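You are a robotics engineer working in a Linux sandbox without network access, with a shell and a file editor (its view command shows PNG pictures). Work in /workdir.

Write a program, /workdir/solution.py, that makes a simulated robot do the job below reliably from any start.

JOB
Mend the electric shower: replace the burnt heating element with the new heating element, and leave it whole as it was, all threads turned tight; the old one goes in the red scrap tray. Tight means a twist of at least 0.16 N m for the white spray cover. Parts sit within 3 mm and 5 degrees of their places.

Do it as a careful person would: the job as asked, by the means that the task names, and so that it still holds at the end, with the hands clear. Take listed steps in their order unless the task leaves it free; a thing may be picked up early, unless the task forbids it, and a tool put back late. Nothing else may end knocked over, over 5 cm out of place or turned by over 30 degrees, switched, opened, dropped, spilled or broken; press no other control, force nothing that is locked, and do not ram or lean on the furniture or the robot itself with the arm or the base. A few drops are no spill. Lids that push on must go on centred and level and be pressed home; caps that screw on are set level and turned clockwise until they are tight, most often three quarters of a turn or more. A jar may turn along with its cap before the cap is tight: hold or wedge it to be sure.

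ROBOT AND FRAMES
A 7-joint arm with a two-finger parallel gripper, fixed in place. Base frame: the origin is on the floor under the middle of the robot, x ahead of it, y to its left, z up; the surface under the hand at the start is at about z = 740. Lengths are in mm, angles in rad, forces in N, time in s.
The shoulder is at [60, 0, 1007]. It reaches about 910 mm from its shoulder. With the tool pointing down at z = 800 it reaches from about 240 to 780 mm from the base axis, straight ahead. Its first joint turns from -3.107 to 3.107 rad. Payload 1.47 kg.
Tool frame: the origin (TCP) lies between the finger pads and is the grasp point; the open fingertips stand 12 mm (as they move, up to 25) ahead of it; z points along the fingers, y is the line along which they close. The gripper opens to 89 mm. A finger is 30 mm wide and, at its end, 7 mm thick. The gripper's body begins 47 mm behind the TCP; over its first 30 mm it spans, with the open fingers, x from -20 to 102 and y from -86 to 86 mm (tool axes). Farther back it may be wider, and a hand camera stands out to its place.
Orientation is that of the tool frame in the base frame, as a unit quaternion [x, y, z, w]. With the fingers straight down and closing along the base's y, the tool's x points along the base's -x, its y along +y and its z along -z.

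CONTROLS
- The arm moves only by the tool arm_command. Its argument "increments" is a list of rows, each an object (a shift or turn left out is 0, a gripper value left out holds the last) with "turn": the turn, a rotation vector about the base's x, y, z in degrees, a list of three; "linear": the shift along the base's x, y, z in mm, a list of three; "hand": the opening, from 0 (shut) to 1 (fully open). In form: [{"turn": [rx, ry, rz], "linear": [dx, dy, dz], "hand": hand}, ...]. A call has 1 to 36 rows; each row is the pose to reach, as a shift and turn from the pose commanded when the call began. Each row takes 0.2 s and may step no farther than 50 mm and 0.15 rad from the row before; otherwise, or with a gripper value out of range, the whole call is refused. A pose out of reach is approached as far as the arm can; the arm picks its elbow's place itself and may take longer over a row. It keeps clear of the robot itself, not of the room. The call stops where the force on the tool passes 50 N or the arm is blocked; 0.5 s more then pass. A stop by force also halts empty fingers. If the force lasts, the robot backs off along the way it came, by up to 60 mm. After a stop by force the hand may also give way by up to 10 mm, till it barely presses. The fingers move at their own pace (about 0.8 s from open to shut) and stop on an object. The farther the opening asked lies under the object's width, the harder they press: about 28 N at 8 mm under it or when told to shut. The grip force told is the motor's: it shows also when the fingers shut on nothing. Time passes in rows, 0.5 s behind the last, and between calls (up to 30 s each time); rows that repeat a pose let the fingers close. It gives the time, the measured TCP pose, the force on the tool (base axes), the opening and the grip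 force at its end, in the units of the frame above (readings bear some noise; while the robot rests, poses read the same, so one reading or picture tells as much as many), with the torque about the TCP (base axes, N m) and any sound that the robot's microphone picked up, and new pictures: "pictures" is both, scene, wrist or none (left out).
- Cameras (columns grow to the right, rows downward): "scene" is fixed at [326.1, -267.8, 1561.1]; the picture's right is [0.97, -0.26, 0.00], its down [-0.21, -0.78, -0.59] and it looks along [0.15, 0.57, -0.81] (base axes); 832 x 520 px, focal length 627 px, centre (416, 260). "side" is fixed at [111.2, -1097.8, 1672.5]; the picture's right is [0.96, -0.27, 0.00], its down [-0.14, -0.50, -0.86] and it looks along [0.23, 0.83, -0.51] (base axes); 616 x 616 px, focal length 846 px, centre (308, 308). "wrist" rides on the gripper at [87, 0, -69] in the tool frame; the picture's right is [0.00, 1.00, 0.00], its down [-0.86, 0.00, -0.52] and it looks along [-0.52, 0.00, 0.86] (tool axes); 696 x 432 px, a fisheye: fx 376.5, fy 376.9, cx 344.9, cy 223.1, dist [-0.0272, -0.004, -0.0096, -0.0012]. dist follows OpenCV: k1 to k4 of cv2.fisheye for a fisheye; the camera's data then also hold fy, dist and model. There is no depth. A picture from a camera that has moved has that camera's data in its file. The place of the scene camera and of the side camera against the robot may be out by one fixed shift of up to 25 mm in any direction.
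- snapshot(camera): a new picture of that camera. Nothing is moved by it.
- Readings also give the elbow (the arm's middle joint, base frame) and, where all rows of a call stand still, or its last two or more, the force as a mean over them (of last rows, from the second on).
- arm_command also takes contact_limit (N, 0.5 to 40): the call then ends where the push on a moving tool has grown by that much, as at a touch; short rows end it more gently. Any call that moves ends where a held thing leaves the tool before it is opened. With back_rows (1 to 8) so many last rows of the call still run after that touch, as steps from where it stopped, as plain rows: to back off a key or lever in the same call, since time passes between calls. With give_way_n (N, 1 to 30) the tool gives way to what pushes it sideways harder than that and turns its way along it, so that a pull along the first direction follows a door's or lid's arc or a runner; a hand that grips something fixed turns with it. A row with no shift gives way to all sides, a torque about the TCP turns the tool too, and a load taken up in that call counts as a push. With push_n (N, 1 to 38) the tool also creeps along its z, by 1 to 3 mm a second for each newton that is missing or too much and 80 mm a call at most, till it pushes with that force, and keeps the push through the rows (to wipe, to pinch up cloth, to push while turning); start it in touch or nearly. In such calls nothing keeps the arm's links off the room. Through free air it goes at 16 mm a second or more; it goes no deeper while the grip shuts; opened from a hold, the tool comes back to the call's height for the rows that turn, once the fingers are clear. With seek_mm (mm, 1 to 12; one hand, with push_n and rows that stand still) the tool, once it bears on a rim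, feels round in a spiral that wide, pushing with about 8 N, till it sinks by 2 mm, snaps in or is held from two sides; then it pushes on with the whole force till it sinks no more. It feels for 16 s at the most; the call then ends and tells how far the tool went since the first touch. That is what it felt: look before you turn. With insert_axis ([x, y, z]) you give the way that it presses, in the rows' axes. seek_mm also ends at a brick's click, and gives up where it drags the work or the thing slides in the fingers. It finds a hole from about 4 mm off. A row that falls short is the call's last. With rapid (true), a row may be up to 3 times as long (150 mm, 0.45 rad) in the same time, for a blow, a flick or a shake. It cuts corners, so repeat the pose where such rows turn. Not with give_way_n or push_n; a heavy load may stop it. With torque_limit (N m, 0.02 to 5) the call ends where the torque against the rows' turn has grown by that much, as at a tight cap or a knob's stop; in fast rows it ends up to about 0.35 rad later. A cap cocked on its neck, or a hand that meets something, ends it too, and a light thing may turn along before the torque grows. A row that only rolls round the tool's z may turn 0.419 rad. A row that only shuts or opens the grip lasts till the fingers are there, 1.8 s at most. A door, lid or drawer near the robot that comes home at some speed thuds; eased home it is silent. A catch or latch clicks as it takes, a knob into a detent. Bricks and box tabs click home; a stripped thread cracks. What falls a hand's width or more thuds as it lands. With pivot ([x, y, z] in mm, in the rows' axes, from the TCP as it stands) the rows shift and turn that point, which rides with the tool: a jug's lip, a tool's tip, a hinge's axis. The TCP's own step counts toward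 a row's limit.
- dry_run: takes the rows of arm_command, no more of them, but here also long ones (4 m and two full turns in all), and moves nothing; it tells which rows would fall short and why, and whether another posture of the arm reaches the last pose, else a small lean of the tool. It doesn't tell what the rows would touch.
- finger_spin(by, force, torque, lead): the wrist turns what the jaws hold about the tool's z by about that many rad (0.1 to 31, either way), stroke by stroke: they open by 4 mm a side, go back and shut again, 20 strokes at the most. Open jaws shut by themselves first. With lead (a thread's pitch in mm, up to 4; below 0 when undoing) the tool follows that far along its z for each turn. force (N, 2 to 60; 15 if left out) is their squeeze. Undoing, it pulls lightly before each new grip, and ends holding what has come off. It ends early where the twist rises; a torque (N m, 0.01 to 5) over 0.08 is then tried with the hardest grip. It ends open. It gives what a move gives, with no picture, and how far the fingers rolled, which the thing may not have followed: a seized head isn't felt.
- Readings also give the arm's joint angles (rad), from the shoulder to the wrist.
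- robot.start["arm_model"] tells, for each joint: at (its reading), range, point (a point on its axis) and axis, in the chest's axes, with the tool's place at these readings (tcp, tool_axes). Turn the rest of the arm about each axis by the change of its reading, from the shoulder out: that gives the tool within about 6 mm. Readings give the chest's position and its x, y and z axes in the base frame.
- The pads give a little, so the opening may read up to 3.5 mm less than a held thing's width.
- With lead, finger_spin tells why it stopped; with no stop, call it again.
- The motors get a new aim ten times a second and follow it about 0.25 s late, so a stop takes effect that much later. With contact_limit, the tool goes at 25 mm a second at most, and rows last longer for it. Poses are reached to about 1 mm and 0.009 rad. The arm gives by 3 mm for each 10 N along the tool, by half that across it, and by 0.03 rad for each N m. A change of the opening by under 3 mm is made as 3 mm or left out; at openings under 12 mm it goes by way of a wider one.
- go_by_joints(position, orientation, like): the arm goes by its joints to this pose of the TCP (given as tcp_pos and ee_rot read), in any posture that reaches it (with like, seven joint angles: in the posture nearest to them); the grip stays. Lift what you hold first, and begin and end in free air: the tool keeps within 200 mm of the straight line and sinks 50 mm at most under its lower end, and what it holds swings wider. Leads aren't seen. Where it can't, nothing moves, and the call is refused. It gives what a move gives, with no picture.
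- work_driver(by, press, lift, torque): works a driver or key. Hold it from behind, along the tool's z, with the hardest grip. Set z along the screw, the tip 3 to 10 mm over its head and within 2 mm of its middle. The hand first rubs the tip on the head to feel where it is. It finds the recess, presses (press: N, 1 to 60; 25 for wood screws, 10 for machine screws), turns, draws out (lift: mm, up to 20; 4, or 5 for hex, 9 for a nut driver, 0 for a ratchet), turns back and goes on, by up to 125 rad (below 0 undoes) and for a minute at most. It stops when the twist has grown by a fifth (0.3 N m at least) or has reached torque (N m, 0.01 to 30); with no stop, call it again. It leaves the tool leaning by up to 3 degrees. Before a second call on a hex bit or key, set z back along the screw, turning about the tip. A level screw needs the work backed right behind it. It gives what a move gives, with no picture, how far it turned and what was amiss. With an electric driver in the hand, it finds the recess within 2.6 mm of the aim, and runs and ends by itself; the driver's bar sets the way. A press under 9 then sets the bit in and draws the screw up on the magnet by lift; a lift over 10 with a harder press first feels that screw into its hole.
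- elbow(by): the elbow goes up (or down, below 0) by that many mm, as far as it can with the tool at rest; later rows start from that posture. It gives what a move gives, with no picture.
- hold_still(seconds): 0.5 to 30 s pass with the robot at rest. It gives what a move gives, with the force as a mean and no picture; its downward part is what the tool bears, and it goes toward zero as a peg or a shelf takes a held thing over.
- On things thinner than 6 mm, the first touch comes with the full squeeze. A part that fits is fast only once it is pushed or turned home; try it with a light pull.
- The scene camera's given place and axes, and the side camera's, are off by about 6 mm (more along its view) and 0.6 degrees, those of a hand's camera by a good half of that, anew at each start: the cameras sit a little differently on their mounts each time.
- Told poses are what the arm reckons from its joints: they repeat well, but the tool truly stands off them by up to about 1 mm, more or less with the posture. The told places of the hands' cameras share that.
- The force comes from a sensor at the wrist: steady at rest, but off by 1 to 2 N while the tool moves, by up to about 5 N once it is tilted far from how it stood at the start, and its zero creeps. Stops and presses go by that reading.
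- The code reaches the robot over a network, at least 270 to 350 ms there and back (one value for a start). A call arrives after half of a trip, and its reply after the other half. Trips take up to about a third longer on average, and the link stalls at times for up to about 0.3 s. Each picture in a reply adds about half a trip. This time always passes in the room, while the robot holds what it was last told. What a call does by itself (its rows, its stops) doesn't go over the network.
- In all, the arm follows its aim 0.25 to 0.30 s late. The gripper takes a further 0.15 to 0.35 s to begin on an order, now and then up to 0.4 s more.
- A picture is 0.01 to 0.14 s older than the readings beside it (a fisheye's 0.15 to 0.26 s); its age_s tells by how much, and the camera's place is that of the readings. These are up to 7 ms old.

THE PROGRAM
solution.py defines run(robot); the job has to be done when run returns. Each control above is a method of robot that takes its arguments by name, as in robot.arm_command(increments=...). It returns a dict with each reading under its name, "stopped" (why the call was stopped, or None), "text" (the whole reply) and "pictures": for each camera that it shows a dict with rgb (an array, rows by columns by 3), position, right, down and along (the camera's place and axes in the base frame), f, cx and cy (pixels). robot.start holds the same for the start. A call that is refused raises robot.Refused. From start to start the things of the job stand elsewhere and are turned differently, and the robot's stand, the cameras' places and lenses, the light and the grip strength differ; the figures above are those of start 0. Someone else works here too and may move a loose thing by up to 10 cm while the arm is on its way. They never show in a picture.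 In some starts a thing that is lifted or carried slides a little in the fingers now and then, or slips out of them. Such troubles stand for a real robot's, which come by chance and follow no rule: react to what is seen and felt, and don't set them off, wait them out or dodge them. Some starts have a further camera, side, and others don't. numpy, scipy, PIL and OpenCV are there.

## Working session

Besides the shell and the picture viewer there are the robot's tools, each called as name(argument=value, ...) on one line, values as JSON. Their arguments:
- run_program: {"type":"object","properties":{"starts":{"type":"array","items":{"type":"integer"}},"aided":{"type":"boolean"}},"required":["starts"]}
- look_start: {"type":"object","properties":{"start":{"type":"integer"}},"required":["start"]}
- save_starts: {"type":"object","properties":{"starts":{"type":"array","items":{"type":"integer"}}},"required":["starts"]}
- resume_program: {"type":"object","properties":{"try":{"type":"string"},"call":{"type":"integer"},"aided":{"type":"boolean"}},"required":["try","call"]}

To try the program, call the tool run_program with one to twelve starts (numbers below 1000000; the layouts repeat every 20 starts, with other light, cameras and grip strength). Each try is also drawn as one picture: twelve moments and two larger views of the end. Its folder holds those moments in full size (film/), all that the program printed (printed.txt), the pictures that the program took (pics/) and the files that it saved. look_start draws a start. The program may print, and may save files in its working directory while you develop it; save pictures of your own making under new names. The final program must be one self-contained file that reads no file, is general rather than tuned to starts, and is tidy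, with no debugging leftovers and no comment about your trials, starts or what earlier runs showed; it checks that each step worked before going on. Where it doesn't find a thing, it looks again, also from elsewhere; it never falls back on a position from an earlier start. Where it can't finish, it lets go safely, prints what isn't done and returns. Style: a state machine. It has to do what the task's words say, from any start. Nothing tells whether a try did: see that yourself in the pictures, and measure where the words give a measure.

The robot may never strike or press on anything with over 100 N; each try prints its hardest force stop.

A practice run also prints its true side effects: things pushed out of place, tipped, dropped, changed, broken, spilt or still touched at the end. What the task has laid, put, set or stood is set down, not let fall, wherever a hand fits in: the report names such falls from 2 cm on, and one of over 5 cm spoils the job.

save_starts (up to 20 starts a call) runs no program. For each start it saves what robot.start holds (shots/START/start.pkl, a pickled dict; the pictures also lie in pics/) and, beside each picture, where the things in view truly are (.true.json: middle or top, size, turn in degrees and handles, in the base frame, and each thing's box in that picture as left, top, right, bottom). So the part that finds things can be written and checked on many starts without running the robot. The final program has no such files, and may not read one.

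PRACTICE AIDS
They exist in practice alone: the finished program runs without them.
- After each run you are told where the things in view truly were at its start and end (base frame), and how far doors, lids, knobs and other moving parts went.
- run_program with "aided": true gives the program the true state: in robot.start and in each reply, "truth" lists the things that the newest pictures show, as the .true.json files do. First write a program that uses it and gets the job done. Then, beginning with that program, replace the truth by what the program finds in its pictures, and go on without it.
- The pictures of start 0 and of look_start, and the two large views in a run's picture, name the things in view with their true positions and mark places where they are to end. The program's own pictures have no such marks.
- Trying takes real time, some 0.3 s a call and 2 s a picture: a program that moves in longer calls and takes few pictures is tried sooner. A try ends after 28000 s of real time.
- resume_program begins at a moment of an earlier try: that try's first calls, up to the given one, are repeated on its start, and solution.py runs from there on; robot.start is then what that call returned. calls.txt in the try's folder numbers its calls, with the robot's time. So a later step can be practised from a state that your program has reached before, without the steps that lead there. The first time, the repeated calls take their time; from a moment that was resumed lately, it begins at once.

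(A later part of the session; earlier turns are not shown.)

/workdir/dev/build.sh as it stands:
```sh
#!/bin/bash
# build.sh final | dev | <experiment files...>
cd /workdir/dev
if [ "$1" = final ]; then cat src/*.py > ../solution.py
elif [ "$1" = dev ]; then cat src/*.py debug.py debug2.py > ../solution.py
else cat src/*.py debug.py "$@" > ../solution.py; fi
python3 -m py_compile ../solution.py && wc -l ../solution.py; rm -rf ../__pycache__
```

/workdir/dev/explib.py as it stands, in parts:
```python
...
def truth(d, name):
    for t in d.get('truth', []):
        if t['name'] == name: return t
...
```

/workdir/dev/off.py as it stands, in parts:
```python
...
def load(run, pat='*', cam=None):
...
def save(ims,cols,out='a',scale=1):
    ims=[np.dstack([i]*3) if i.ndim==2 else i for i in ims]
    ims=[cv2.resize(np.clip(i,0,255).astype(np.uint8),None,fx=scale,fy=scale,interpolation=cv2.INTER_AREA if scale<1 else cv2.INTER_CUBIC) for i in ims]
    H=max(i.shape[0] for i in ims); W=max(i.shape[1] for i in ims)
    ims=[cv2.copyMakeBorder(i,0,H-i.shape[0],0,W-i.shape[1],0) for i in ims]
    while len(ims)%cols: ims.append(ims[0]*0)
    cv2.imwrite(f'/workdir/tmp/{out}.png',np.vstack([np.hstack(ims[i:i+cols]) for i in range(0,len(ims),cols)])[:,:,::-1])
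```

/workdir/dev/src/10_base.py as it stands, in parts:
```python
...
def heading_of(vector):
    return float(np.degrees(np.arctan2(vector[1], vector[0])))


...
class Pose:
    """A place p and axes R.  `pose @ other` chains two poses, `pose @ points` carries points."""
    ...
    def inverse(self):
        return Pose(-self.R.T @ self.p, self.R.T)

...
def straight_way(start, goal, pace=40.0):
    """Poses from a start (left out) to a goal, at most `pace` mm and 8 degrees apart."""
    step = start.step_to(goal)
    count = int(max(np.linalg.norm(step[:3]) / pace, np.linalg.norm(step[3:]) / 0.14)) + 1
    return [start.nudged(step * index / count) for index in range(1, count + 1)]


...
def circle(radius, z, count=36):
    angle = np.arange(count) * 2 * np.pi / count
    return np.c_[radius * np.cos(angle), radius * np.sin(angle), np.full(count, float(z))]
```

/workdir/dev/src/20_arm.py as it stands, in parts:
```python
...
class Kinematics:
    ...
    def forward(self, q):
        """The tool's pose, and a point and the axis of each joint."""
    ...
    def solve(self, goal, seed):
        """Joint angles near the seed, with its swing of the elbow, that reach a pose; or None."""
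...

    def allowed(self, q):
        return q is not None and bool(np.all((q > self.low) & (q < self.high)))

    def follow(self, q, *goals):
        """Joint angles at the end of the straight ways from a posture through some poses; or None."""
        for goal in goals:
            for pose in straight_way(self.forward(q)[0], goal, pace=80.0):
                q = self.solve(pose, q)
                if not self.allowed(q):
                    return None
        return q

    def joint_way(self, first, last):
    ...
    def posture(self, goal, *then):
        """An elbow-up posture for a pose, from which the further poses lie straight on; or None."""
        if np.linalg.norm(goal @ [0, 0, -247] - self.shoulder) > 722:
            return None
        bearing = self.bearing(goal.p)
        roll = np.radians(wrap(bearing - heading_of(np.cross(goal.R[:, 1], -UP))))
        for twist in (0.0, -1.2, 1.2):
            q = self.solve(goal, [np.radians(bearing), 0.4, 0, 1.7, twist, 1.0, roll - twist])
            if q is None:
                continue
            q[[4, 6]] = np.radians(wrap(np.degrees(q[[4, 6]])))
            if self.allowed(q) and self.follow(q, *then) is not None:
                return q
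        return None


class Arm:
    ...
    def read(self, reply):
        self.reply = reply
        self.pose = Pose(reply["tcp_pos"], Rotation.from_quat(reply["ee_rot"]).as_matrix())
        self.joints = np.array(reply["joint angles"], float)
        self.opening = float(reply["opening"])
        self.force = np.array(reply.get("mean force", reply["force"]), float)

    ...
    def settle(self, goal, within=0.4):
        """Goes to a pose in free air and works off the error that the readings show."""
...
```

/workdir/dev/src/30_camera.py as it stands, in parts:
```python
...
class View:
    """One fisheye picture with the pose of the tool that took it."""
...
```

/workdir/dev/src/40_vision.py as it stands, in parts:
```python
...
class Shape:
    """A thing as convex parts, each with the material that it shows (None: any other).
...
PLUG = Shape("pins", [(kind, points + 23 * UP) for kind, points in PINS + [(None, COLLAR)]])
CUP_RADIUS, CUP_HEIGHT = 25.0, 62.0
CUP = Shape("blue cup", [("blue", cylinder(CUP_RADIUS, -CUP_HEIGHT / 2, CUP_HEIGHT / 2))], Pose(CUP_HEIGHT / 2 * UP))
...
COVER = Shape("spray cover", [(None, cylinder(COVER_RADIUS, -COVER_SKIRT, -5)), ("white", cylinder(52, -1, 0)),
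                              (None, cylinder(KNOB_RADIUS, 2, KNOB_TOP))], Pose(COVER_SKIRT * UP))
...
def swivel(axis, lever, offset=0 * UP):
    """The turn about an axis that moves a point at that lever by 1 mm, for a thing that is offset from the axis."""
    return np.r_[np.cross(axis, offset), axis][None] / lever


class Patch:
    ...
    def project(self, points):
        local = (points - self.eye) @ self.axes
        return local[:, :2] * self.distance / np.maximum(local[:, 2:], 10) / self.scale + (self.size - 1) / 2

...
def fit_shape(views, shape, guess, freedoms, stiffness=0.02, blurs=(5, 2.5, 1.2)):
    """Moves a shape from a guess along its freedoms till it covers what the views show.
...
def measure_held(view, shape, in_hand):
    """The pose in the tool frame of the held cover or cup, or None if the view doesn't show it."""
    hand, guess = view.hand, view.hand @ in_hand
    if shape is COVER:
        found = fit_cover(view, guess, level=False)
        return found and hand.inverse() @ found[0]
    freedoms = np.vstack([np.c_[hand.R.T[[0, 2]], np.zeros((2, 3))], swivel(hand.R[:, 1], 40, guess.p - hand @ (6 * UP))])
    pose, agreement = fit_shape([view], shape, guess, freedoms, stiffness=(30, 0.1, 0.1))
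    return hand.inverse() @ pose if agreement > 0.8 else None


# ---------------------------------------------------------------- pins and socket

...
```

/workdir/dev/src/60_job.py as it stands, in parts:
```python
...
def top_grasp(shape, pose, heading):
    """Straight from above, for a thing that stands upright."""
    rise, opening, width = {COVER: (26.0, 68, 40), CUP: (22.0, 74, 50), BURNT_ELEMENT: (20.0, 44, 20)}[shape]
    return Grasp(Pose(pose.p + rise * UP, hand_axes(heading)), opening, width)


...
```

```bash
cd /workdir/dev; cat src/60_job.py
```

```text
# ---------------------------------------------------------------- ways to grip

HOVER = 60.0            # height over a grip from which the hand takes a last look
THREAD_LENGTH, THREAD_PITCH = 6.0, 2.5
PLUG_PITCH = 55.0       # an element taken off the table at this pitch can be stood up by turning the wrist


class Grasp:
    """A pose of the hand at a thing, with the opening before the grip and the width gripped."""

    def __init__(self, pose, opening, width):
        self.pose, self.opening, self.width = pose, opening, width
        self.hover = pose.shifted(HOVER * UP)


def top_grasp(shape, pose, heading):
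    """Straight from above, for a thing that stands upright."""
    rise, opening, width = {COVER: (26.0, 68, 40), CUP: (22.0, 74, 50), BURNT_ELEMENT: (20.0, 44, 20)}[shape]
    return Grasp(Pose(pose.p + rise * UP, hand_axes(heading)), opening, width)


def low_grasp(element, spot, heading, pitch, opening, width):
    """At a spot of an element that lies, with the fingertips 2 mm over the table.

    The heading counts from the way that the pins point."""
    tip = fingertip(width)
    axes = hand_axes(heading_of(-element.R[:, 2]) + heading, pitch)
    pose = hand_with([-11 * np.clip(pitch / 30, -1, 1), 0, tip - 5.5], element @ spot, axes)
    lowest = (pose @ [[-FINGER_HALF_WIDTH, 0, tip], [FINGER_HALF_WIDTH, 0, tip]])[:, 2].min()
    return Grasp(pose.shifted((element.p[2] - ELEMENT_RADIUS + 2 - lowest) * UP), opening, width)


def plug_grasp(element):
    return low_grasp(element, 21 * UP, 0, PLUG_PITCH, 38, 20)


def other_grasps(element):
    """Grips across an element and from end to end, each with what it costs."""
    across = [(0, 21 * UP, 0, 38, 20), (0.5, 12 * UP, 0, 38, 20), (2, 21 * UP, 0, 29, 20), (2, -10 * UP, 0, 42, 26)]
    lengthwise = [(2 + abs(side) / 5, side * Y, 90, 68, 54) for side in (0, -4, 4, -8, 8)]
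    for (cost, spot, heading, opening, width), flip, pitch in itertools.product(
            across + lengthwise, (0, 180), (0, 20, -20, 35, -35, 50)):
        yield cost + abs(pitch) / 25, low_grasp(element, spot, heading + flip, pitch, opening, width)


# ---------------------------------------------------------------- the job

class Job:
    """The state machine.  Each state does a step, checks it and gives the next state."""

    def __init__(self, robot):
        self.arm = Arm(robot)
        self.camera = Camera(self.arm)
        self.bench = Bench(740.0)
        self.pilot = Pilot(self.arm, self.camera, self.bench)
        self.scout = Scout(self.pilot)
        self.reach = self.arm.kinematics.posture
        self.shower = self.facing = self.held = self.in_hand = None
        self.tops, self.failures = {}, {}

    # ---- handling

    def seat(self, height):
        return self.shower @ Pose(height * UP)

    def shut(self, shape, pose, width):
        """Grips a thing that has this pose."""
        self.arm.grip(0)
        if abs(self.arm.opening - width) > 4:
            raise Trouble(f"the grip missed the {shape.name}")
        self.held, self.in_hand = shape, self.arm.pose.inverse() @ pose
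        self.pilot.load, self.arm.holding = self.in_hand @ shape.points, True
        self.bench.take(shape)

    def release(self, opening):
        """Lets go and rises clear."""
        self.bench.put(self.held, self.arm.pose @ self.in_hand)
        self.held, self.pilot.load = None, np.zeros((0, 3))
        self.arm.grip(opening)
        self.arm.shift(HOVER * UP)
        self.arm.aim = self.arm.pose
        self.arm.grip(OPEN)

    def descend(self, grasp):
        self.pilot.travel(grasp.hover, grasp.pose)
        self.arm.move(grasp.pose.shifted(32 * UP), opening=grasp.opening, rest=2)
        self.arm.lower(grasp.pose)

    def touch_down(self, pose, early=4.0, late=5.0, force=3.0):
        """Comes down on to a pose till it touches, and gives how far above that pose it did."""
        if not self.arm.move(pose.shifted(early * UP), pace=5.0, contact_limit=max(force, 5.0)):
            if not self.arm.move(pose.shifted(-late * UP), pace=2.0, contact_limit=force, rest=1):
                return -late
        return self.arm.pose.p[2] - pose.p[2]

    def approach(self, shape, plan):
        """Goes over a loose thing till a last look finds it where it was thought; gives its pose and the grasp."""
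        pose = self.bench.poses.get(shape) or self.scout.find(shape)
        for _ in range(4):
            grasp = plan(pose)
            self.pilot.travel(grasp.hover, grasp.pose)
            seen = measure([self.camera.look()], shape, pose)
            if seen and level_distance(seen.p, pose.p) < 8:
                self.bench.put(shape, seen)
                return seen, plan(seen)
            pose = self.scout.find(shape)
        raise Trouble(f"the {shape.name} does not stay in sight")

    def feel_top(self, height, within=4.0):
        """Touches the top of what stands on the shower's axis with shut fingers, and gives its height."""
        pose = Pose(self.seat(height).p + fingertip(0) * UP, hand_axes(self.facing))
        self.pilot.travel(pose.shifted(45 * UP), pose)
        self.arm.move(pose.shifted((within + 12) * UP), opening=0, rest=3)
        if abs(self.touch_down(pose, early=within, late=within + 1, force=2.0)) > within:
            self.arm.shift(40 * UP)
            raise Trouble("the part is not at its place on the shower")
        return self.arm.pose.p[2] - fingertip(0)

    def press_home(self, shape):
        """Presses a part with the fingertips till its top is as low as the old one's was."""
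        for _ in range(3):
            self.feel_top(self.tops[shape] - self.bench.height)
            for force in (18, 37):
                self.arm.bear(force, seconds=1.4, give_way_n=1.5)
            self.arm.bear(3, give_way_n=1.5)
            self.arm.shift(25 * UP)
            self.arm.aim = self.arm.pose
            proud = self.feel_top(self.tops[shape] - self.bench.height) - self.tops[shape]
            self.arm.shift(40 * UP, opening=OPEN)
            if proud < 0.6:
                return
        raise Trouble(f"the {shape.name} does not go home")

    def pull(self, shape, height):
        """Notes the height of a part that is pushed on to the shower, grips it and pulls it off."""
        half = shape.points[:, 2].max()
        self.tops[shape] = self.feel_top(height + half)
        self.arm.shift(20 * UP)
        pose = self.seat(self.tops[shape] - half - self.bench.height)
        grasp = top_grasp(shape, pose, self.facing)
        self.arm.grip(grasp.opening)
        self.arm.lower(grasp.pose)
        self.shut(shape, pose, grasp.width)
        self.arm.shift(30 * UP, pace=3.0, rest=1)

    def upright_at(self, place, heading):
        """The hand's pose that stands the held thing upright with its origin at a place."""
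        axes = hand_axes(heading)
        axis = axes @ self.in_hand.R[:, 2]
        return hand_with(self.in_hand.p, place, rotation(np.cross(axis, UP)) @ axes)

    def look_in_hand(self):
        """Measures how the held cover or cup sits in the fingers."""
        seen = measure_held(self.camera.look(), self.held, self.in_hand)
        if not seen:
            raise Trouble(f"the {self.held.name} is not seen in the hand")
        self.in_hand = seen
        self.pilot.load = self.in_hand @ self.held.points

    def park(self):
        """Stands the held cover or cup on a free part of the table."""
        for spot in self.bench.spots(near=self.shower @ (-200 * X), room=150):
            place = spot + self.held.lying.p
            pose = self.upright_at(place, self.facing)
            if level_distance(spot, self.shower.p) > 200 and self.reach(pose.shifted(150 * UP), pose) is not None:
                break
        else:
            raise Trouble("there is no free place on the table")
        self.pilot.travel(pose.shifted(25 * UP), pose)
        self.look_in_hand()
        if abs(self.touch_down(self.upright_at(place, self.facing))) > 4:
            raise Trouble(f"the {self.held.name} did not meet the table")
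        self.release(top_grasp(self.held, pose, 0).opening)

    def fetch(self, shape):
        pose, grasp = self.approach(shape, lambda pose: top_grasp(shape, pose, self.facing))
        self.descend(grasp)
        self.shut(shape, pose, grasp.width)

    def set_on(self, height, rest):
        """Sets the held cup or cover on the shower, where it comes to rest so far above its seat."""
        place = self.seat(height + rest).p
        over = self.upright_at(place, self.facing)
        self.pilot.travel(over.shifted(80 * UP), over)
        self.look_in_hand()
        pose = self.upright_at(place, self.facing)
        self.arm.settle(pose.at_height(self.arm.aim.p[2]))
        if self.touch_down(pose, early=10.0) > 3:
            self.arm.bear(10, seek_mm=5)
        if abs(self.arm.pose.p[2] - pose.p[2]) > 3:
            raise Trouble(f"the {self.held.name} does not go on")

    def spin_knob(self, stop, **options):
        for _ in range(4):
            if stop in self.arm.spin(force=40, **options):
                return
        raise Trouble("the cover's thread does not come to its end")

    def choose_grasp(self, element):
        """The grip for plugging in if there is room for it, else the one with the most room."""
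        skip = (NEW_ELEMENT,)
        ranked = sorted(other_grasps(element), key=lambda option: option[0] - min(
            8, self.bench.clearance(option[1].pose @ finger_points(option[1].opening), skip)))
        for grasp, margin in [(plug_grasp(element), 6)] + [(grasp, 1.5) for _, grasp in ranked]:
            if self.pilot.can_work(grasp.pose, grasp.opening, skip, margin) and self.reach(grasp.hover, grasp.pose) is not None:
                return grasp
        raise Trouble("the hand cannot get at the new heating element")

    # ---- states

    def survey(self):
        self.shower = self.scout.survey(side=(0, 40, -40)[self.failures.get("survey", 0) % 3])
        self.facing = heading_of(self.shower.R[:, 0])
        return self.gauge

    def gauge(self):
        self.tops[COVER] = self.feel_top(COVER_SEAT + KNOB_TOP, within=12.0)
        self.arm.shift(40 * UP, opening=OPEN)
        self.shower = self.scout.calibrate(self.tops[COVER] - KNOB_TOP)
        self.facing = heading_of(self.shower.R[:, 0])
        return self.unscrew_cover

    def unscrew_cover(self):
        pose, grasp = self.approach(COVER, lambda pose: top_grasp(COVER, pose, self.facing))
        self.descend(grasp)
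        risen = pose.p[2] + KNOB_TOP - self.tops[COVER]
        turns = max(THREAD_LENGTH - risen, 1.0) / THREAD_PITCH + 0.3
        for by in np.full(round(turns + 0.3), -2 * np.pi * turns / round(turns + 0.3)):
            if "come off" in self.arm.spin(by=by, lead=-THREAD_PITCH, force=40):
                break
        pose = self.seat(COVER_SEAT + THREAD_LENGTH)
        self.arm.grip(grasp.opening)
        self.arm.settle(top_grasp(COVER, pose, self.facing).pose)
        self.shut(COVER, pose, grasp.width)
        if self.arm.shift(15 * UP, pace=5.0, contact_limit=12):
            self.release(grasp.opening)
            raise Trouble("the cover is still on its thread")
        self.bench.put(CUP, self.seat(CUP_SEAT))
        return self.park_cover

    def park_cover(self):
        self.park()
        return self.pull_cup

    def pull_cup(self):
        self.pull(CUP, CUP_SEAT)
        self.bench.put(BURNT_ELEMENT, self.seat(ELEMENT_SEAT))
        return self.park_cup

    def park_cup(self):
        self.park()
        return self.pull_burnt

    def pull_burnt(self):
        self.scout.find(TRAY)
        self.pull(BURNT_ELEMENT, ELEMENT_SEAT)
        self.tops[NEW_ELEMENT] = self.tops[BURNT_ELEMENT]
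        return self.scrap_burnt

    def scrap_burnt(self):
        def plan(tray):
            tips = self.in_hand @ (-ELEMENT_HALF * UP)
            bearing = self.arm.kinematics.bearing(tray.p)
            for heading in bearing + np.array([60, -60, 90, -90, 30, -30, 0, 120, -120]):
                pose = hand_with(tips, tray.p + 24 * direction(heading) - 5 * UP, hand_axes(heading, 50))
                grasp = Grasp(pose, 40, 20)
                if self.pilot.can_work(pose, 40, (TRAY,)) and self.reach(grasp.hover, pose) is not None:
                    return grasp
            raise Trouble("the hand cannot get into the scrap tray")

        _, grasp = self.approach(TRAY, plan)
        self.arm.move(grasp.pose.shifted(35 * UP))
        if self.touch_down(grasp.pose, early=6.0, late=8.0) > 8:
            raise Trouble("the burnt heating element met the tray's rim")
        self.release(grasp.opening)
        self.bench.take(BURNT_ELEMENT)
        return self.check_scrap

    def check_scrap(self):
        self.scout.find(TRAY)
        return self.fetch_new

    def fetch_new(self):
        self.scout.find(NEW_ELEMENT)
        element, grasp = self.approach(NEW_ELEMENT, self.choose_grasp)
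        self.pilot.travel(grasp.hover, grasp.pose)
        growth = (fingertip(grasp.width) - fingertip(grasp.opening)) * -grasp.pose.R[2, 2]
        self.arm.move(grasp.pose.shifted(35 * UP), opening=grasp.opening, rest=2)
        if abs(self.touch_down(grasp.pose.shifted(-(2 + growth) * UP))) > 4:
            raise Trouble("the fingers did not reach the table beside the new heating element")
        self.arm.shift((2 + growth) * UP)
        self.shut(NEW_ELEMENT, self.arm.pose @ grasp.pose.inverse() @ element, grasp.width)
        self.arm.shift(HOVER * UP, pace=20.0)
        fit_to_plug = np.abs(grasp.pose.step_to(plug_grasp(element).pose)).max() < 1e-3
        return self.plug_new if fit_to_plug else self.turn_new

    def turn_new(self):
        """Lays the new element where it can be taken with the grip for plugging in."""
        for spot, side in itertools.product(self.bench.spots(near=self.shower @ (-100 * X), room=130), (70, -70, 100, -100, 40, -40, 0)):
            element = Pose(spot, turn(UP, self.arm.kinematics.bearing(spot) + side)) @ NEW_ELEMENT.lying
            grasps = plug_grasp(element), Grasp(element @ self.in_hand.inverse(), round(self.arm.opening) + 16, 0)
            if all(self.bench.clearance(grasp.pose @ HAND_BODY) > 35 and self.reach(grasp.hover, grasp.pose) is not None
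                   for grasp in grasps):
                break
        else:
            raise Trouble("there is no free place on the table")
        pose = grasps[1].pose
        self.pilot.travel(pose.shifted(25 * UP), pose)
        self.touch_down(pose)
        self.release(grasps[1].opening)
        return self.fetch_new

    def plug_new(self):
        arm, socket = self.arm, self.seat(SOCKET_TOP)
        axes = hand_axes(self.facing + 180, PLUG_PITCH - 90)
        tips = self.in_hand @ (-ELEMENT_HALF * UP)

        def over(x, y, z):
            return hand_with(tips, socket @ [x, y, z], axes)

        self.pilot.travel(over(0, 0, 30), over(0, 0, -10))
        arm.lower(over(0, 0, 9))
        arm.settle(over(0, 0, 9))
        view = self.camera.look()
        pins, socket = find_pins(view, view.hand @ self.in_hand), find_socket(view, socket)
        if pins is None or socket is None:
            raise Trouble("the pins or their holes are not seen")
        tips = view.hand.inverse() @ pins
        holes = np.array(list(itertools.product(np.arange(-4, 4.1, 0.25), np.arange(-1.5, 1.6, 0.25))))
        tried, eye = [], self.camera.mount.p
        for _ in range(10):
            belief = np.exp(-0.5 * np.sum((holes / [1.0, 0.35]) ** 2, axis=1))
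            for hand in tried:
                tapped = (socket.inverse() @ hand @ tips)[:2]
                belief *= 1 - 0.9 * np.exp(-np.sum(((holes - tapped) / 0.7) ** 2, axis=1))
            x, y = holes[belief.argmax()]
            arm.settle(over(x, y, 3.5))
            arm.move(over(x, y, -5), pace=2.0, contact_limit=3.5, rest=1)
            depth = socket.p[2] - (arm.pose @ tips)[2]
            if depth > 3:
                break
            if not tried:
                tips = tips + (tips - eye) * depth / -(arm.pose.R @ (tips - eye))[2]
            tried.append(arm.pose)
            arm.shift(3 * UP)
        else:
            raise Trouble("the pins did not find their holes")
        arm.shift(-8 * UP, pace=2.0, contact_limit=8)
        self.release(45)
        self.bench.put(NEW_ELEMENT, self.seat(ELEMENT_SEAT))
        return self.press_new

    def press_new(self):
        self.press_home(NEW_ELEMENT)
        return self.fetch_cup

    def fetch_cup(self):
        self.fetch(CUP)
        return self.fit_cup

    def fit_cup(self):
        self.set_on(CUP_SEAT, rest=1.0)
        self.release(74)
        return self.press_cup

    def press_cup(self):
        self.press_home(CUP)
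        return self.fetch_cover

    def fetch_cover(self):
        self.fetch(COVER)
        return self.fit_cover

    def fit_cover(self):
        self.set_on(COVER_SEAT, rest=6.0)
        self.held, self.pilot.load = None, np.zeros((0, 3))
        self.spin_knob("rose to the torque", by=10, lead=2.5, torque=0.22)
        self.arm.shift(HOVER * UP, opening=OPEN)
        return self.check_cover

    def check_cover(self):
        self.pilot.look_at(self.seat(COVER_SEAT).p, 170, 0, 10)
        return None

    def run(self):
        state = self.survey
        while state:
            try:
                state = state()
            except Trouble as trouble:
                print("not done:", state.__name__, trouble)
                return


def run(robot):
    Job(robot).run()
```

```bash
cd /workdir/dev; cat debug.py debug2.py off.py mont.py v1.py; ls ../runs | tail -30; cat ../runs/024*/printed.txt
```

```text
# ======== development hooks
import pickle, sys, time
np.set_printoptions(precision=2, suppress=True, linewidth=200)
_N = [0]
TRUTH = {}
STATE = ['v']
def _look(self):
    reply = self.arm.robot.snapshot(camera="wrist")
    picture = reply["pictures"]["wrist"]
    for t in reply.get("truth") or []:
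        if 'centre' in t: TRUTH[t['name']] = t
    self.truth = {t['name']: t for t in reply.get("truth") or [] if 'centre' in t}
    tag = STATE[0] + '-' + sys._getframe(1).f_code.co_name
    pickle.dump(dict(pic=picture, p=self.arm.pose.p, R=self.arm.pose.R, opening=self.arm.opening, truth=reply.get('truth'), tint=self.tint,
                     mount=(self.mount.p, self.mount.R), q=self.arm.joints, t=self.arm.reply['t']), open('%03d_%s.pkl' % (_N[0], tag), 'wb'))
    view = View(picture, self.arm.pose, self.arm.opening, self); view.n = _N[0]; view.truth = self.truth
    _N[0] += 1
    return view
Camera.look = _look
import functools, traceback
NAMES = {'blue cup': 'blue chamber cup', 'spray cover': 'white spray cover', 'scrap tray': 'red scrap tray'}
def _truth(view, shape):
    t = view.truth.get(NAMES.get(shape.name, shape.name))
    return t
def _vs(view, shape, pose):
    t = _truth(view, shape)
    if not pose: return 'None truth %s' % (t and (t['centre'], t['yaw'], t['tilt']),)
    c = pose @ ([0, 0, -29.5] if shape is COVER else [0, 0, 0])
    return 'at %s tilt %.1f' % (c.round(1), tilt_of(pose.R[:, 2])) + (' err %s (yaw %s tilt %s)' % ((c - t['centre']).round(1), t['yaw'], t['tilt']) if t else '')
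def _wrap(owner, name, after=None, before=None):
    old = getattr(owner, name) if not isinstance(owner, dict) else owner[name]
    @functools.wraps(old)
    def new(*a, **k):
        if before: before(*a, **k)
        r = old(*a, **k)
        if after: after(r, *a, **k)
        return r
    if isinstance(owner, dict): owner[name] = new
    else: setattr(owner, name, new)
_G = globals(); _AG = [0]; _J = [None]
def _state(name):
    old = getattr(Job, name)
    @functools.wraps(old)
    def new(self):
        STATE[0] = name; _J[0] = self
        print('== %s t=%.0f call %d' % (name, self.arm.reply['t'], _CALLS[0]))
        try: return old(self)
        except Trouble as e:
            print('!! TROUBLE', name, type(e).__name__, e, '| p', self.arm.pose.p, 'op', self.arm.opening, 'q', self.arm.joints, 'call', _CALLS[0], [f.name for f in traceback.extract_tb(e.__traceback__) if f.name != 'new'])
            if 'short' in str(e): print('   ', self.arm.reply['text'][-400:].replace('\n', ' | '))
            self.camera.look(); raise
    setattr(Job, name, new)
import inspect
_src = inspect.getsource(Job) if False else None
_names = list(Job.__dict__)
for _n in _names[_names.index('survey'):]:
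    if callable(Job.__dict__[_n]) and Job.__dict__[_n].__code__.co_argcount == 1 and _n not in ('run', 'recover', 'give_up'): _state(_n)
_CALLS = [0]
def _count(*a, **k): _CALLS[0] += 1
_wrap(Camera, 'look', before=_count)
def _read(r, self, reply):
    if reply is not self.robot.start: _CALLS[0] += 1
    if 'heard' in reply['text']: print('   HEARD', reply['text'].split('heard:')[1].split('\n')[0], 't', reply['t'], 'call', _CALLS[0], self.pose.p)
_wrap(Arm, 'read', _read)
_wrap(_G, 'fit_shape', lambda r, *a, **k: _AG.__setitem__(0, r[1]))
_wrap(_G, 'measure', lambda r, views, shape, guess: print('   measure', views[-1].n, shape.name, _vs(views[-1], shape, r), 'agree %.2f' % _AG[0] if shape is not COVER else ''))
_wrap(_G, 'calibrate', lambda r, cam, *a: print('   calibrated', r.p, cam.mount.p))
_wrap(Scout, 'chart', lambda r, *a: print('   shower', r.p, round(heading_of(r.R[:, 0]), 2)))
_wrap(Job, 'touch_down', lambda r, self, *a, **k: print('   touch %.1f' % r, self.arm.pose.p, 'F', self.arm.force))
_wrap(Job, 'shut', lambda r, self, shape, *a: print('   shut', shape.name, self.arm.opening, 'gf', self.arm.reply['grasp_force'], 'p', self.arm.pose.p))
_wrap(Job, 'look_in_hand', lambda r, self: print('   in hand', _N[0] - 1, self.in_hand.p, 'axis', np.degrees(self.in_hand.R[:2, 2]), _vs(self.camera, self.held, self.arm.pose @ self.in_hand), '%.2f' % _AG[0]))
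_wrap(Job, 'choose_grasp', lambda r, self, e: print('   grasp', r.pose.p, 'pitch %.0f' % tilt_of(-r.pose.R[:, 2]), 'heading %.0f' % heading_of(np.cross(r.pose.R[:, 1], -UP)), r.opening, r.width))
_wrap(Arm, 'spin', lambda r, self, **k: print('   spin', k['by'], self.pose.p, r[r.index('fingers rolled'):].replace('\n', ' | ')))
_wrap(Arm, 'bear', lambda r, self, f, *a, **k: print('   bear', f, self.pose.p, 'F', self.force, self.reply['text'].split('chest axes')[1].split('\n', 1)[-1][:200] if 'seek_mm' in k else ''))
_wrap(_G, 'find_pins', lambda r, view, e: print('   pins', view.n, None if r is None else ((e.inverse() @ r) + 27 * UP, view.hand.inverse() @ r), '%.2f' % _AG[0], (lambda t: t and (t['centre'], t['tilt']))(_truth(view, NEW_ELEMENT))))
_wrap(_G, 'find_socket', lambda r, view, s: print('   holes', r and s.inverse() @ r.p))
def _trace(r, self, poses, opening=None, **k):
    if STATE[0] == 'plug_new' and k.get('contact_limit') in (3.5, 8): print('   tap', r, self.pose.p, 'aimed', poses[-1].p, 'F', self.force, 'q', self.joints)
    if len(poses) > 3 and not k and np.linalg.norm(self.pose.p - self.aim.p) > 2: print('   OFF', self.pose.p - self.aim.p, self.force)
_wrap(Arm, 'trace', _trace)
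"""offline loader"""
import glob, pickle, os, sys, time
for f in sorted(glob.glob('/workdir/dev/src/*.py')): exec(compile(open(f).read(), f, 'exec'))
np.set_printoptions(precision=2, suppress=True, linewidth=170)
LAY=pickle.load(open('/workdir/dev/layouts.pkl','rb'))
class FakeCam(Camera):
    def __init__(s): pass
def load(run, pat='*', cam=None):
    out=[]; fs=sorted(glob.glob(f'/workdir/runs/{run}/[0-9]*_{pat}.pkl')) if isinstance(pat,str) else [glob.glob(f'/workdir/runs/{run}/{i:03d}_*.pkl')[0] for i in pat]
    for f in fs:
        d=pickle.load(open(f,'rb'))
        if cam is None:
            cam=FakeCam(); cam.mount=Pose(*d['mount'])
            cam.tint=d.get('tint')
            if cam.tint is None and 'table_tint' in globals(): cam.tint=table_tint(pickle.load(open(f'/workdir/shots/{int(run.split("start")[1])%20}/start.pkl','rb'))['pictures']['wrist']['rgb'])
        v=View(d['pic'],Pose(d['p'],d['R']),d['opening'],cam); v.d=d; v.name=os.path.basename(f)[:-4]
        v.truth={t['name']:t for t in d['truth'] or [] if 'centre' in t}; out.append(v)
    return out
RUNS=sorted([os.path.basename(f) for f in glob.glob('/workdir/runs/019_*')+glob.glob('/workdir/runs/020_*')],key=lambda s:int(s.split('start')[1]))
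def save(ims,cols,out='a',scale=1):
    ims=[np.dstack([i]*3) if i.ndim==2 else i for i in ims]
    ims=[cv2.resize(np.clip(i,0,255).astype(np.uint8),None,fx=scale,fy=scale,interpolation=cv2.INTER_AREA if scale<1 else cv2.INTER_CUBIC) for i in ims]
    H=max(i.shape[0] for i in ims); W=max(i.shape[1] for i in ims)
    ims=[cv2.copyMakeBorder(i,0,H-i.shape[0],0,W-i.shape[1],0) for i in ims]
    while len(ims)%cols: ims.append(ims[0]*0)
    cv2.imwrite(f'/workdir/tmp/{out}.png',np.vstack([np.hstack(ims[i:i+cols]) for i in range(0,len(ims),cols)])[:,:,::-1])
import sys, pickle, numpy as np, cv2
def load(f):
    if f.endswith('.pkl'): return pickle.load(open(f,'rb'))['pic']['rgb'][:,:,::-1].copy()
    return cv2.imread(f)
def mont(files, cols=2, scale=1.3, crop=None, out='/workdir/tmp/a.png', gain=1.3):
    ims=[]
    for f in files:
        im=load(f) if isinstance(f,str) else f
        if crop: im=im[crop[1]:crop[3],crop[0]:crop[2]]
        im=cv2.resize(im,None,fx=scale,fy=scale,interpolation=cv2.INTER_CUBIC)
        im=np.clip(im*gain,0,255).astype(np.uint8)
        if isinstance(f,str): cv2.putText(im,'/'.join(f.split('/')[-2:])[-28:],(5,18),0,0.55,(0,255,255),1)
        ims.append(im)
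    H=max(i.shape[0] for i in ims); W=max(i.shape[1] for i in ims)
    ims=[cv2.copyMakeBorder(i,0,H-i.shape[0],0,W-i.shape[1],0) for i in ims]
    while len(ims)%cols: ims.append(ims[0]*0)
    cv2.imwrite(out,np.vstack([np.hstack(ims[i:i+cols]) for i in range(0,len(ims),cols)]))
if __name__=='__main__':
    import argparse
    p=argparse.ArgumentParser(); p.add_argument('f',nargs='+'); p.add_argument('-c',type=int,default=2); p.add_argument('-s',type=float,default=1.3); p.add_argument('-r',type=int,nargs=4); p.add_argument('-o',default='/workdir/tmp/a.png'); p.add_argument('-g',type=float,default=1.3)
    a=p.parse_args(); mont(a.f,a.c,a.s,a.r,a.o,a.g)
from off import *
v=load('023_start6',[17])[0]
V=[v]
for f in ('016_start6/cup2','016_start6/cup3','016_start6/cup4','006_start6/cup2','006_start6/cup3'):
    d=pickle.load(open(f'../runs/{f}.pkl','rb')); w=View(d['pic'],Pose(d['p'],d['R']),d['opening'],v.camera); w.truth={t['name']:t for t in d['truth'] or [] if 'centre' in t}; V.append(w)
for v in V:
    g=v.hand@Pose([0,0,22],np.diag([1,-1,-1]))
    along = np.c_[v.hand.R.T[[0, 2]], np.zeros((2, 3))]
    t=v.truth.get('blue chamber cup'); print('truth',t and (v.hand.inverse()@t['centre'],t['tilt']),v.opening)
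    for st in (0.02,0.5):
        P,a=fit_shape([v],CUP,g,np.vstack([along, swivel(v.hand.R[:, 1], 30)]),stiffness=st)
        h=v.hand.inverse()@P; print('   ',st,h.p,np.degrees(h.R[:2,2]),round(a,2))
for v in V:
    h=measure_held(v,CUP,Pose([0,0,22],np.diag([1,-1,-1]))); print(h.p,np.degrees(h.R[:2,2]))
007_start6
008_start6
009_start6
010_start6
011_start6
012_start6
013_start6
014_start6
015_start6
016_start6
017_start6
018_start6
019_start3
019_start4
020_start0
020_start1
020_start10
020_start12
020_start13
020_start15
020_start16
020_start2
020_start5
020_start7
020_start8
020_start9
021_start6
022_start6
023_start6
024_start6
== survey t=0 call 0
   measure 3 spray cover at [567.  247.4 851.8] tilt 0.0 err [-3.  -2.6  1.8] (yaw -90.0 tilt 0) 
   measure 6 scrap tray at [524.1  55.9 756.3] tilt 0.0 agree 0.94
   measure 6 element board at [508.  437.  751.3] tilt 0.0 err [-2.  -3.   2.3] (yaw -90.0 tilt 0) agree 0.94
   measure 6 new heating element at [431.4 397.  751.3] tilt 90.0 err [-2.6 -3.   2.3] (yaw -102.0 tilt 90) agree 0.76
   shower [566.98 247.42 742.32] 0.17
== gauge t=24 call 14
   touch -2.3 [566.9 247.4 919. ] F [-0.5  0.2  0.9]
   calibrated [568.93 249.41 879.  ] [ 86.1   -2.3  -65.17]
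   measure 11 scrap tray at [526.4  56.4 754. ] tilt 0.0 err [-0.6 -2.6  0. ] (yaw -125.0 tilt 0) agree 0.94
   measure 11 element board at [508.3 438.  749. ] tilt 0.0 err [-1.7 -2.   0. ] (yaw -90.0 tilt 0) agree 0.93
   measure 11 new heating element at [431.9 397.8 749. ] tilt 90.0 err [-2.1 -2.2  0. ] (yaw -102.0 tilt 90) agree 0.73
   shower [568.93 249.41 740.  ] 0.17
== unscrew_cover t=74 call 35
   measure 15 spray cover at [569.3 249.4 849.4] tilt 0.0 err [-0.7 -0.6 -0.6] (yaw -90.0 tilt 0) 
   spin -5.76208960283206 [569.2 250.  908.2] fingers rolled: -5.76 | strokes: 4
   spin -5.76208960283206 [569.1 249.9 911.4] fingers rolled: -5.76 | strokes: 3
   spin -5.76208960283206 [568.6 250.2 917.7] fingers rolled: -4.363 | strokes: 2 | stopped: it has come off its thread and is still held
!! TROUBLE unscrew_cover Trouble a move fell short: out of reach | p [568.7 250.7 916.2] op 68.0 q [-0.44  1.53  1.94  1.6  -1.52  1.94 -3.06] call 45 ['unscrew_cover', 'settle', 'move', 'trace']
    p_force: 0.1 | joint angles: [-0.443, 1.534, 1.939, 1.599, -1.518, 1.944, -3.06] | elbow: [344.9, -81.0, 1037.1] | out of reach, approached as far as the arm can: row 8 (row 8: joint 7 at its end (1 is at the shoulder); short by 0.0 mm and 0.175 rad) | joints allow a turn about the tool's z of: [6.109, 0.0] | chest position: [-0.1, 0.1, 1007.0] | chest axes: [[1.0, 0.0, 0.0], [0.0, 1.0, 0.0], [0.0, 0.0, 1.0]]
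not done: unscrew_cover a move fell short: out of reach
```

View /workdir/start0/pics/000_scene.png

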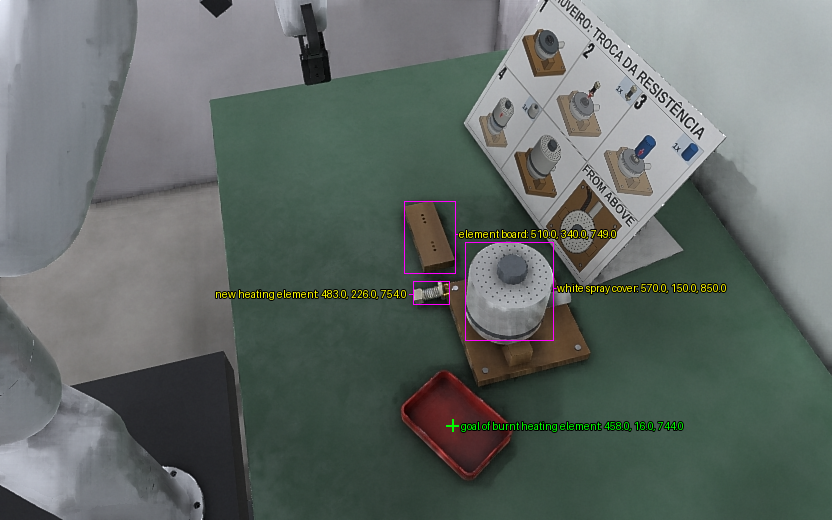

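```bash
cd /workdir/dev; python3 - <<'E'
import re
p='src/20_arm.py'; s=open(p).read()
s=s.replace('''    def allowed(self, q):
        return q is not None and bool(np.all((q > self.low) & (q < self.high)))

    def follow(self, q, *goals):
        """Joint angles at the end of the straight ways from a posture through some poses; or None."""
        for goal in goals:
            for pose in straight_way(self.forward(q)[0], goal, pace=80.0):
                q = self.solve(pose, q)
                if not self.allowed(q):
                    return None
        return q
''','''    def excess(self, q):
        """How far a posture lies outside of the joints' easy ranges."""
        return np.inf if q is None else max(np.max(self.low - q), np.max(q - self.high), 0.0)

    def follow(self, q, *goals):
        """Joint angles at the end of the straight ways from a posture through some poses; or None."""
        allowed = self.excess(q) + 0.03
        for goal in goals:
            for pose in straight_way(self.forward(q)[0], goal, pace=80.0):
                q = self.solve(pose, q)
                if self.excess(q) > allowed:
                    return None
        return q
''')
s=s.replace("if self.allowed(q) and self.follow(q, *then) is not None:","if self.excess(q) == 0 and self.follow(q, *then) is not None:")
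open(p,'w').write(s)
p='src/60_job.py'; s=open(p).read()
s=s.replace("self.arm.settle(top_grasp(COVER, pose, self.facing).pose)","self.arm.settle(top_grasp(COVER, pose, heading_of(self.arm.pose.R[:, 0])).pose)")
open(p,'w').write(s)
E
cat > v2.py <<'E'
from off import *
v=load('023_start6',[17])[0]
print(v.truth.get('blue chamber cup'), v.hand.p, v.opening)
g=v.hand@Pose([0,0,22],np.diag([1,-1,-1]))
t=v.truth['blue chamber cup']['centre']; g=Pose(t)
im=np.clip(v.rgb*1.5,0,255).astype(np.uint8); S=2
im=cv2.resize(im,None,fx=S,fy=S,interpolation=cv2.INTER_CUBIC)
for z in (-31,31):
    for p in v.project(g@circle(25,z,90)): cv2.circle(im,tuple(((p+.5)*S).round().astype(int)),1,(255,255,0),-1)
save([im],1)
E
python3 v2.py
```

```text
{'name': 'blue chamber cup', 'centre': [741.0, 10.0, 796.0], 'size': [50.0, 49.0, 62.0], 'yaw': -90.0, 'tilt': 0, 'foot_top_z': [765.0, 827.0]} [739.    9.8 817.2] 49.7
```

View /workdir/tmp/a.png

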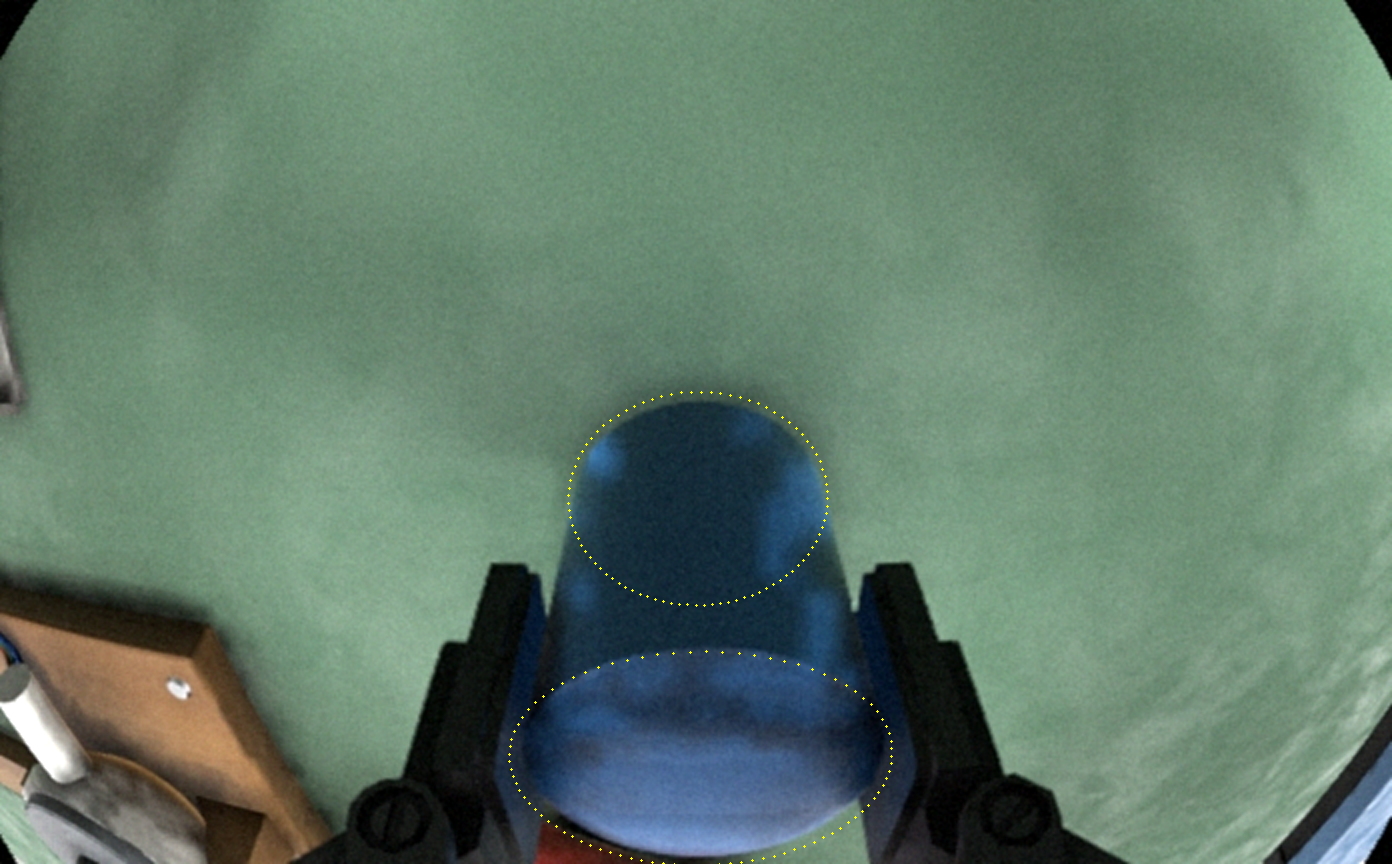

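```bash
cd /workdir/dev; cat > v3.py <<'E'
from off import *
v=load('023_start6',[17])[0]
V=[v]
for f in ('016_start6/cup2','016_start6/cup3','016_start6/cup4','006_start6/cup2','006_start6/cup3'):
    d=pickle.load(open(f'../runs/{f}.pkl','rb')); w=View(d['pic'],Pose(d['p'],d['R']),d['opening'],v.camera); w.truth={t['name']:t for t in d['truth'] or [] if 'centre' in t}; V.append(w)
for v in V:
    t=v.truth.get('blue chamber cup'); print('truth',t and (v.hand.inverse()@t['centre'],t['tilt']),v.opening)
for rb,rt in ((25,25),(24.5,24.5),(24,24),(23.5,23.5),(24.2,23.5)):
    S=Shape("c", [("blue", np.vstack([circle(rb,-31),circle(rt,31)]))])
    print(rb,rt)
    for v in V:
        g=v.hand@Pose([0,0,22],np.diag([1,-1,-1]))
        along = np.c_[v.hand.R.T[[0, 2]], np.zeros((2, 3))]
        P,a=fit_shape([v],S,g,np.vstack([along, swivel(v.hand.R[:, 1], 30)]),stiffness=0.05)
        h=v.hand.inverse()@P; print('   ',h.p,np.degrees(h.R[:2,2]),round(a,3))
E
python3 v3.py
```

```text
truth (array([ 1.79, -0.15, 21.22]), 0) 49.7
truth (array([-1.95, -0.81, 24.7 ]), 0) 49.7
truth (array([-1.75,  0.19, 23.5 ]), 0) 49.7
truth (array([-1.55,  0.19, 23.1 ]), 0) 49.7
truth (array([ 0.25,  0.05, 23.7 ]), 0) 74.8
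truth (array([ 0.35, -0.05, 24.  ]), 0) 49.7
25 25
    [-3.38  0.   25.88] [-1.82 -0.  ] 0.982
    [-4.26  0.   26.99] [ 0.63 -0.  ] 0.98
    [-6.69  0.   28.17] [-3.25  0.  ] 0.973
    [-4.59  0.   27.53] [-0.42  0.  ] 0.97
    [-0.95  0.   27.65] [-0.37  0.  ] 0.961
    [-2.27 -0.   29.85] [-2.23 -0.  ] 0.959
24.5 24.5
    [-2.09  0.   24.91] [-1.44  0.  ] 0.984
    [-2.73 -0.   25.91] [ 1.53 -0.  ] 0.982
    [-5.13  0.   27.1 ] [-2.31  0.  ] 0.976
    [-3.77  0.   26.73] [-1.16 -0.  ] 0.973
    [ 0.53  0.   26.52] [0.44 0.  ] 0.96
    [ 1.14  0.   28.05] [3.21 0.  ] 0.957
24 24
    [-0.77  0.   24.01] [-0.78  0.  ] 0.983
    [-1.16  0.   24.76] [2.26 0.  ] 0.983
    [-4.51  0.   26.33] [-3.66  0.  ] 0.978
    [-2.59  0.   25.76] [-1.27  0.  ] 0.976
    [ 2.06  0.   25.38] [ 1.23 -0.  ] 0.957
    [ 2.78  0.   26.8 ] [ 4.21 -0.  ] 0.954
23.5 23.5
    [ 0.72  0.   23.  ] [0.1 0. ] 0.981
    [-0.13  0.   23.95] [2.26 0.  ] 0.982
    [-3.36  0.   25.46] [-3.5  0. ] 0.979
    [-1.53  0.   24.85] [-1.43 -0.  ] 0.978
    [ 3.41  0.   24.34] [1.83 0.  ] 0.955
    [ 4.67 -0.   25.5 ] [6.04 0.  ] 0.952
24.2 23.5
    [-0.33  0.   23.56] [0.52 0.  ] 0.984
    [-1.45 -0.   24.62] [2.08 0.  ] 0.984
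    [-4.41  0.   26.04] [-3.08  0.  ] 0.979
    [-2.58  0.   25.45] [-0.97 -0.  ] 0.977
    [ 2.84 -0.   24.59] [3.02 0.  ] 0.956
    [ 3.04  0.   26.39] [ 5.1 -0. ] 0.954
```

```bash
cd /workdir/dev; python3 - <<'E'
p='src/40_vision.py'; s=open(p).read()
s=s.replace("CUP_RADIUS, CUP_HEIGHT = 25.0, 62.0","CUP_RADIUS, CUP_HEIGHT = 23.6, 62.0")
old=s[s.index("    freedoms = np.vstack([np.c_[hand.R.T[[0, 2]]"):s.index("# ---------------------------------------------------------------- pins and socket")]
new='''    freedoms = np.vstack([np.c_[hand.R.T[[0, 2]], np.zeros((2, 3))], swivel(hand.R[:, 1], 30)])
    pose, agreement = fit_shape([view], shape, guess, freedoms, stiffness=0.05)
    if pose.R[:, 2] @ guess.R[:, 2] > np.cos(np.radians(6)):        # the outline cannot tell so slight a tilt
        pose, agreement = fit_shape([view], shape, guess, freedoms[:2], stiffness=0.05)
    return hand.inverse() @ pose if agreement > 0.8 else None


'''
s=s.replace(old,new)
open(p,'w').write(s)
E
python3 v1.py | tail -6; ./build.sh dev
```

```text
[ 0.44 -0.   23.2 ] [-0.  0.]
[-1.25 -0.   24.43] [-0.  0.]
[-2.25  0.   25.22] [-0.  0.]
[-1.2   0.   24.85] [-0.  0.]
[ 2.79  0.   24.59] [0. 0.]
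[ 1.84  0.   26.78] [0. 0.]
1397 ../solution.py
```

run_program(starts=[6], aided=true)

```text
start 6: the program ran to its end; ended at 249 s after 48 calls; force stops 0; side effects: none; picture: runs/025_start6/film.png
truly, at the start (base frame, mm): new heating element middle [434.0, 400.0, 749.0], turned -102.0 degrees; white spray cover middle [570.0, 250.0, 850.0], turned -90.0 degrees; red scrap tray top [527.0, 59.0, 744.0], turned -125.0 degrees; red scrap tray middle [527.0, 59.0, 754.0], turned -125.0 degrees
truly, at the end (base frame, mm): new heating element middle [434.0, 400.0, 749.0], turned -102.0 degrees; white spray cover middle [570.0, 250.0, 856.0], turned 37.0 degrees; red scrap tray top [527.0, 59.0, 744.0], turned -125.0 degrees; red scrap tray middle [527.0, 59.0, 754.0], turned -125.0 degrees; element board middle [510.0, 440.0, 749.0], turned -90.0 degrees; leaflet middle [853.0, 424.0, 873.0], turned -91.0 degrees
== survey t=0 call 0
   measure 3 spray cover at [567.2 247.6 851.9] tilt 0.0 err [-2.8 -2.4  1.9] (yaw -90.0 tilt 0) 
   measure 6 scrap tray at [524.3  55.7 756.4] tilt 0.0 agree 0.94
   measure 6 element board at [507.9 437.1 751.4] tilt 0.0 err [-2.1 -2.9  2.4] (yaw -90.0 tilt 0) agree 0.94
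   measure 6 new heating element at [431.4 397.2 751.4] tilt 90.0 err [-2.6 -2.8  2.4] (yaw -102.0 tilt 90) agree 0.75
   shower [567.23 247.57 742.41] 0.2
== gauge t=24 call 14
   touch -2.5 [567.2 247.6 918.9] F [-0.8  0.1  0.5]
   calibrated [568.99 249.51 878.9 ] [ 86.21  -1.98 -65.05]
   measure 11 scrap tray at [525.9  56.6 753.9] tilt 0.0 err [-1.1 -2.4 -0.1] (yaw -125.0 tilt 0) agree 0.94
   measure 11 element board at [508.8 438.3 748.9] tilt 0.0 err [-1.2 -1.7 -0.1] (yaw -90.0 tilt 0) agree 0.95
   measure 11 new heating element at [432.3 398.6 748.9] tilt 90.0 err [-1.7 -1.4 -0.1] (yaw -102.0 tilt 90) agree 0.76
   shower [568.99 249.51 739.9 ] 0.05
== unscrew_cover t=75 call 35
   measure 15 spray cover at [569.4 249.3 849.2] tilt 0.0 err [-0.6 -0.7 -0.8] (yaw -90.0 tilt 0) 
   spin -5.799283255890622 [569.1 249.9 908.6] fingers rolled: -5.794 | strokes: 4
   spin -5.799283255890622 [569.1 249.5 912.1] fingers rolled: -5.794 | strokes: 3
   spin -5.799283255890622 [569.7 250.1 914.5] fingers rolled: -3.386 | strokes: 9
   shut spray cover 39.7 gf 27.3 p [569.  249.5 911.4]
!! TROUBLE unscrew_cover Trouble a move fell short: stopped in row 4: the held thing left the tool; the commanded pose is now the measured one | p [569.2 249.8 927.2] op 28.9 q [-0.53  1.13  1.61  1.61 -1.13  1.59 -1.  ] call 47 ['unscrew_cover', 'shift', 'move', 'trace']
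    ue: [0.04, -0.01, 0.0] | opening: 28.9 | grasp_force: 1.2 | joint angles: [-0.531, 1.133, 1.614, 1.609, -1.133, 1.595, -0.997] | elbow: [315.2, -89.0, 1132.9] | joints allow a turn about the tool's z of: [4.363, -2.094] | chest position: [-0.1, 0.1, 1007.0] | chest axes: [[1.0, 0.0, 0.0], [0.0, 1.0, 0.0], [0.0, 0.0, 1.0]] | stopped in row 4: the held thing left the tool; the commanded pose is now the measured one
not done: unscrew_cover a move fell short: stopped in row 4: the held thing left the tool; the commanded pose is now the measured one
```

```bash
cd /workdir/runs/025_start6; ls; tail -12 calls.txt | cut -c1-600
```

```text
000_survey-new.pkl
001_survey-new.pkl
002_survey-new.pkl
003_survey-new.pkl
004_survey-new.pkl
005_survey-new.pkl
006_survey-new.pkl
007_gauge-new.pkl
008_gauge-new.pkl
009_gauge-new.pkl
010_gauge-new.pkl
011_gauge-new.pkl
012_gauge-new.pkl
013_gauge-new.pkl
014_gauge-new.pkl
015_unscrew_cover-new.pkl
016_unscrew_cover-new.pkl
calls.txt
film
film.png
pics
printed.txt
solution.py
37 93.7 s snapshot
38 95.2 s arm_command
39 96.7 s arm_command
40 99.0 s arm_command
41 134.1 s finger_spin
42 169.9 s finger_spin
43 241.1 s finger_spin
44 243.0 s arm_command
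45 244.2 s arm_command
46 246.5 s arm_command
47 248.4 s arm_command
48 248.7 s snapshot
```

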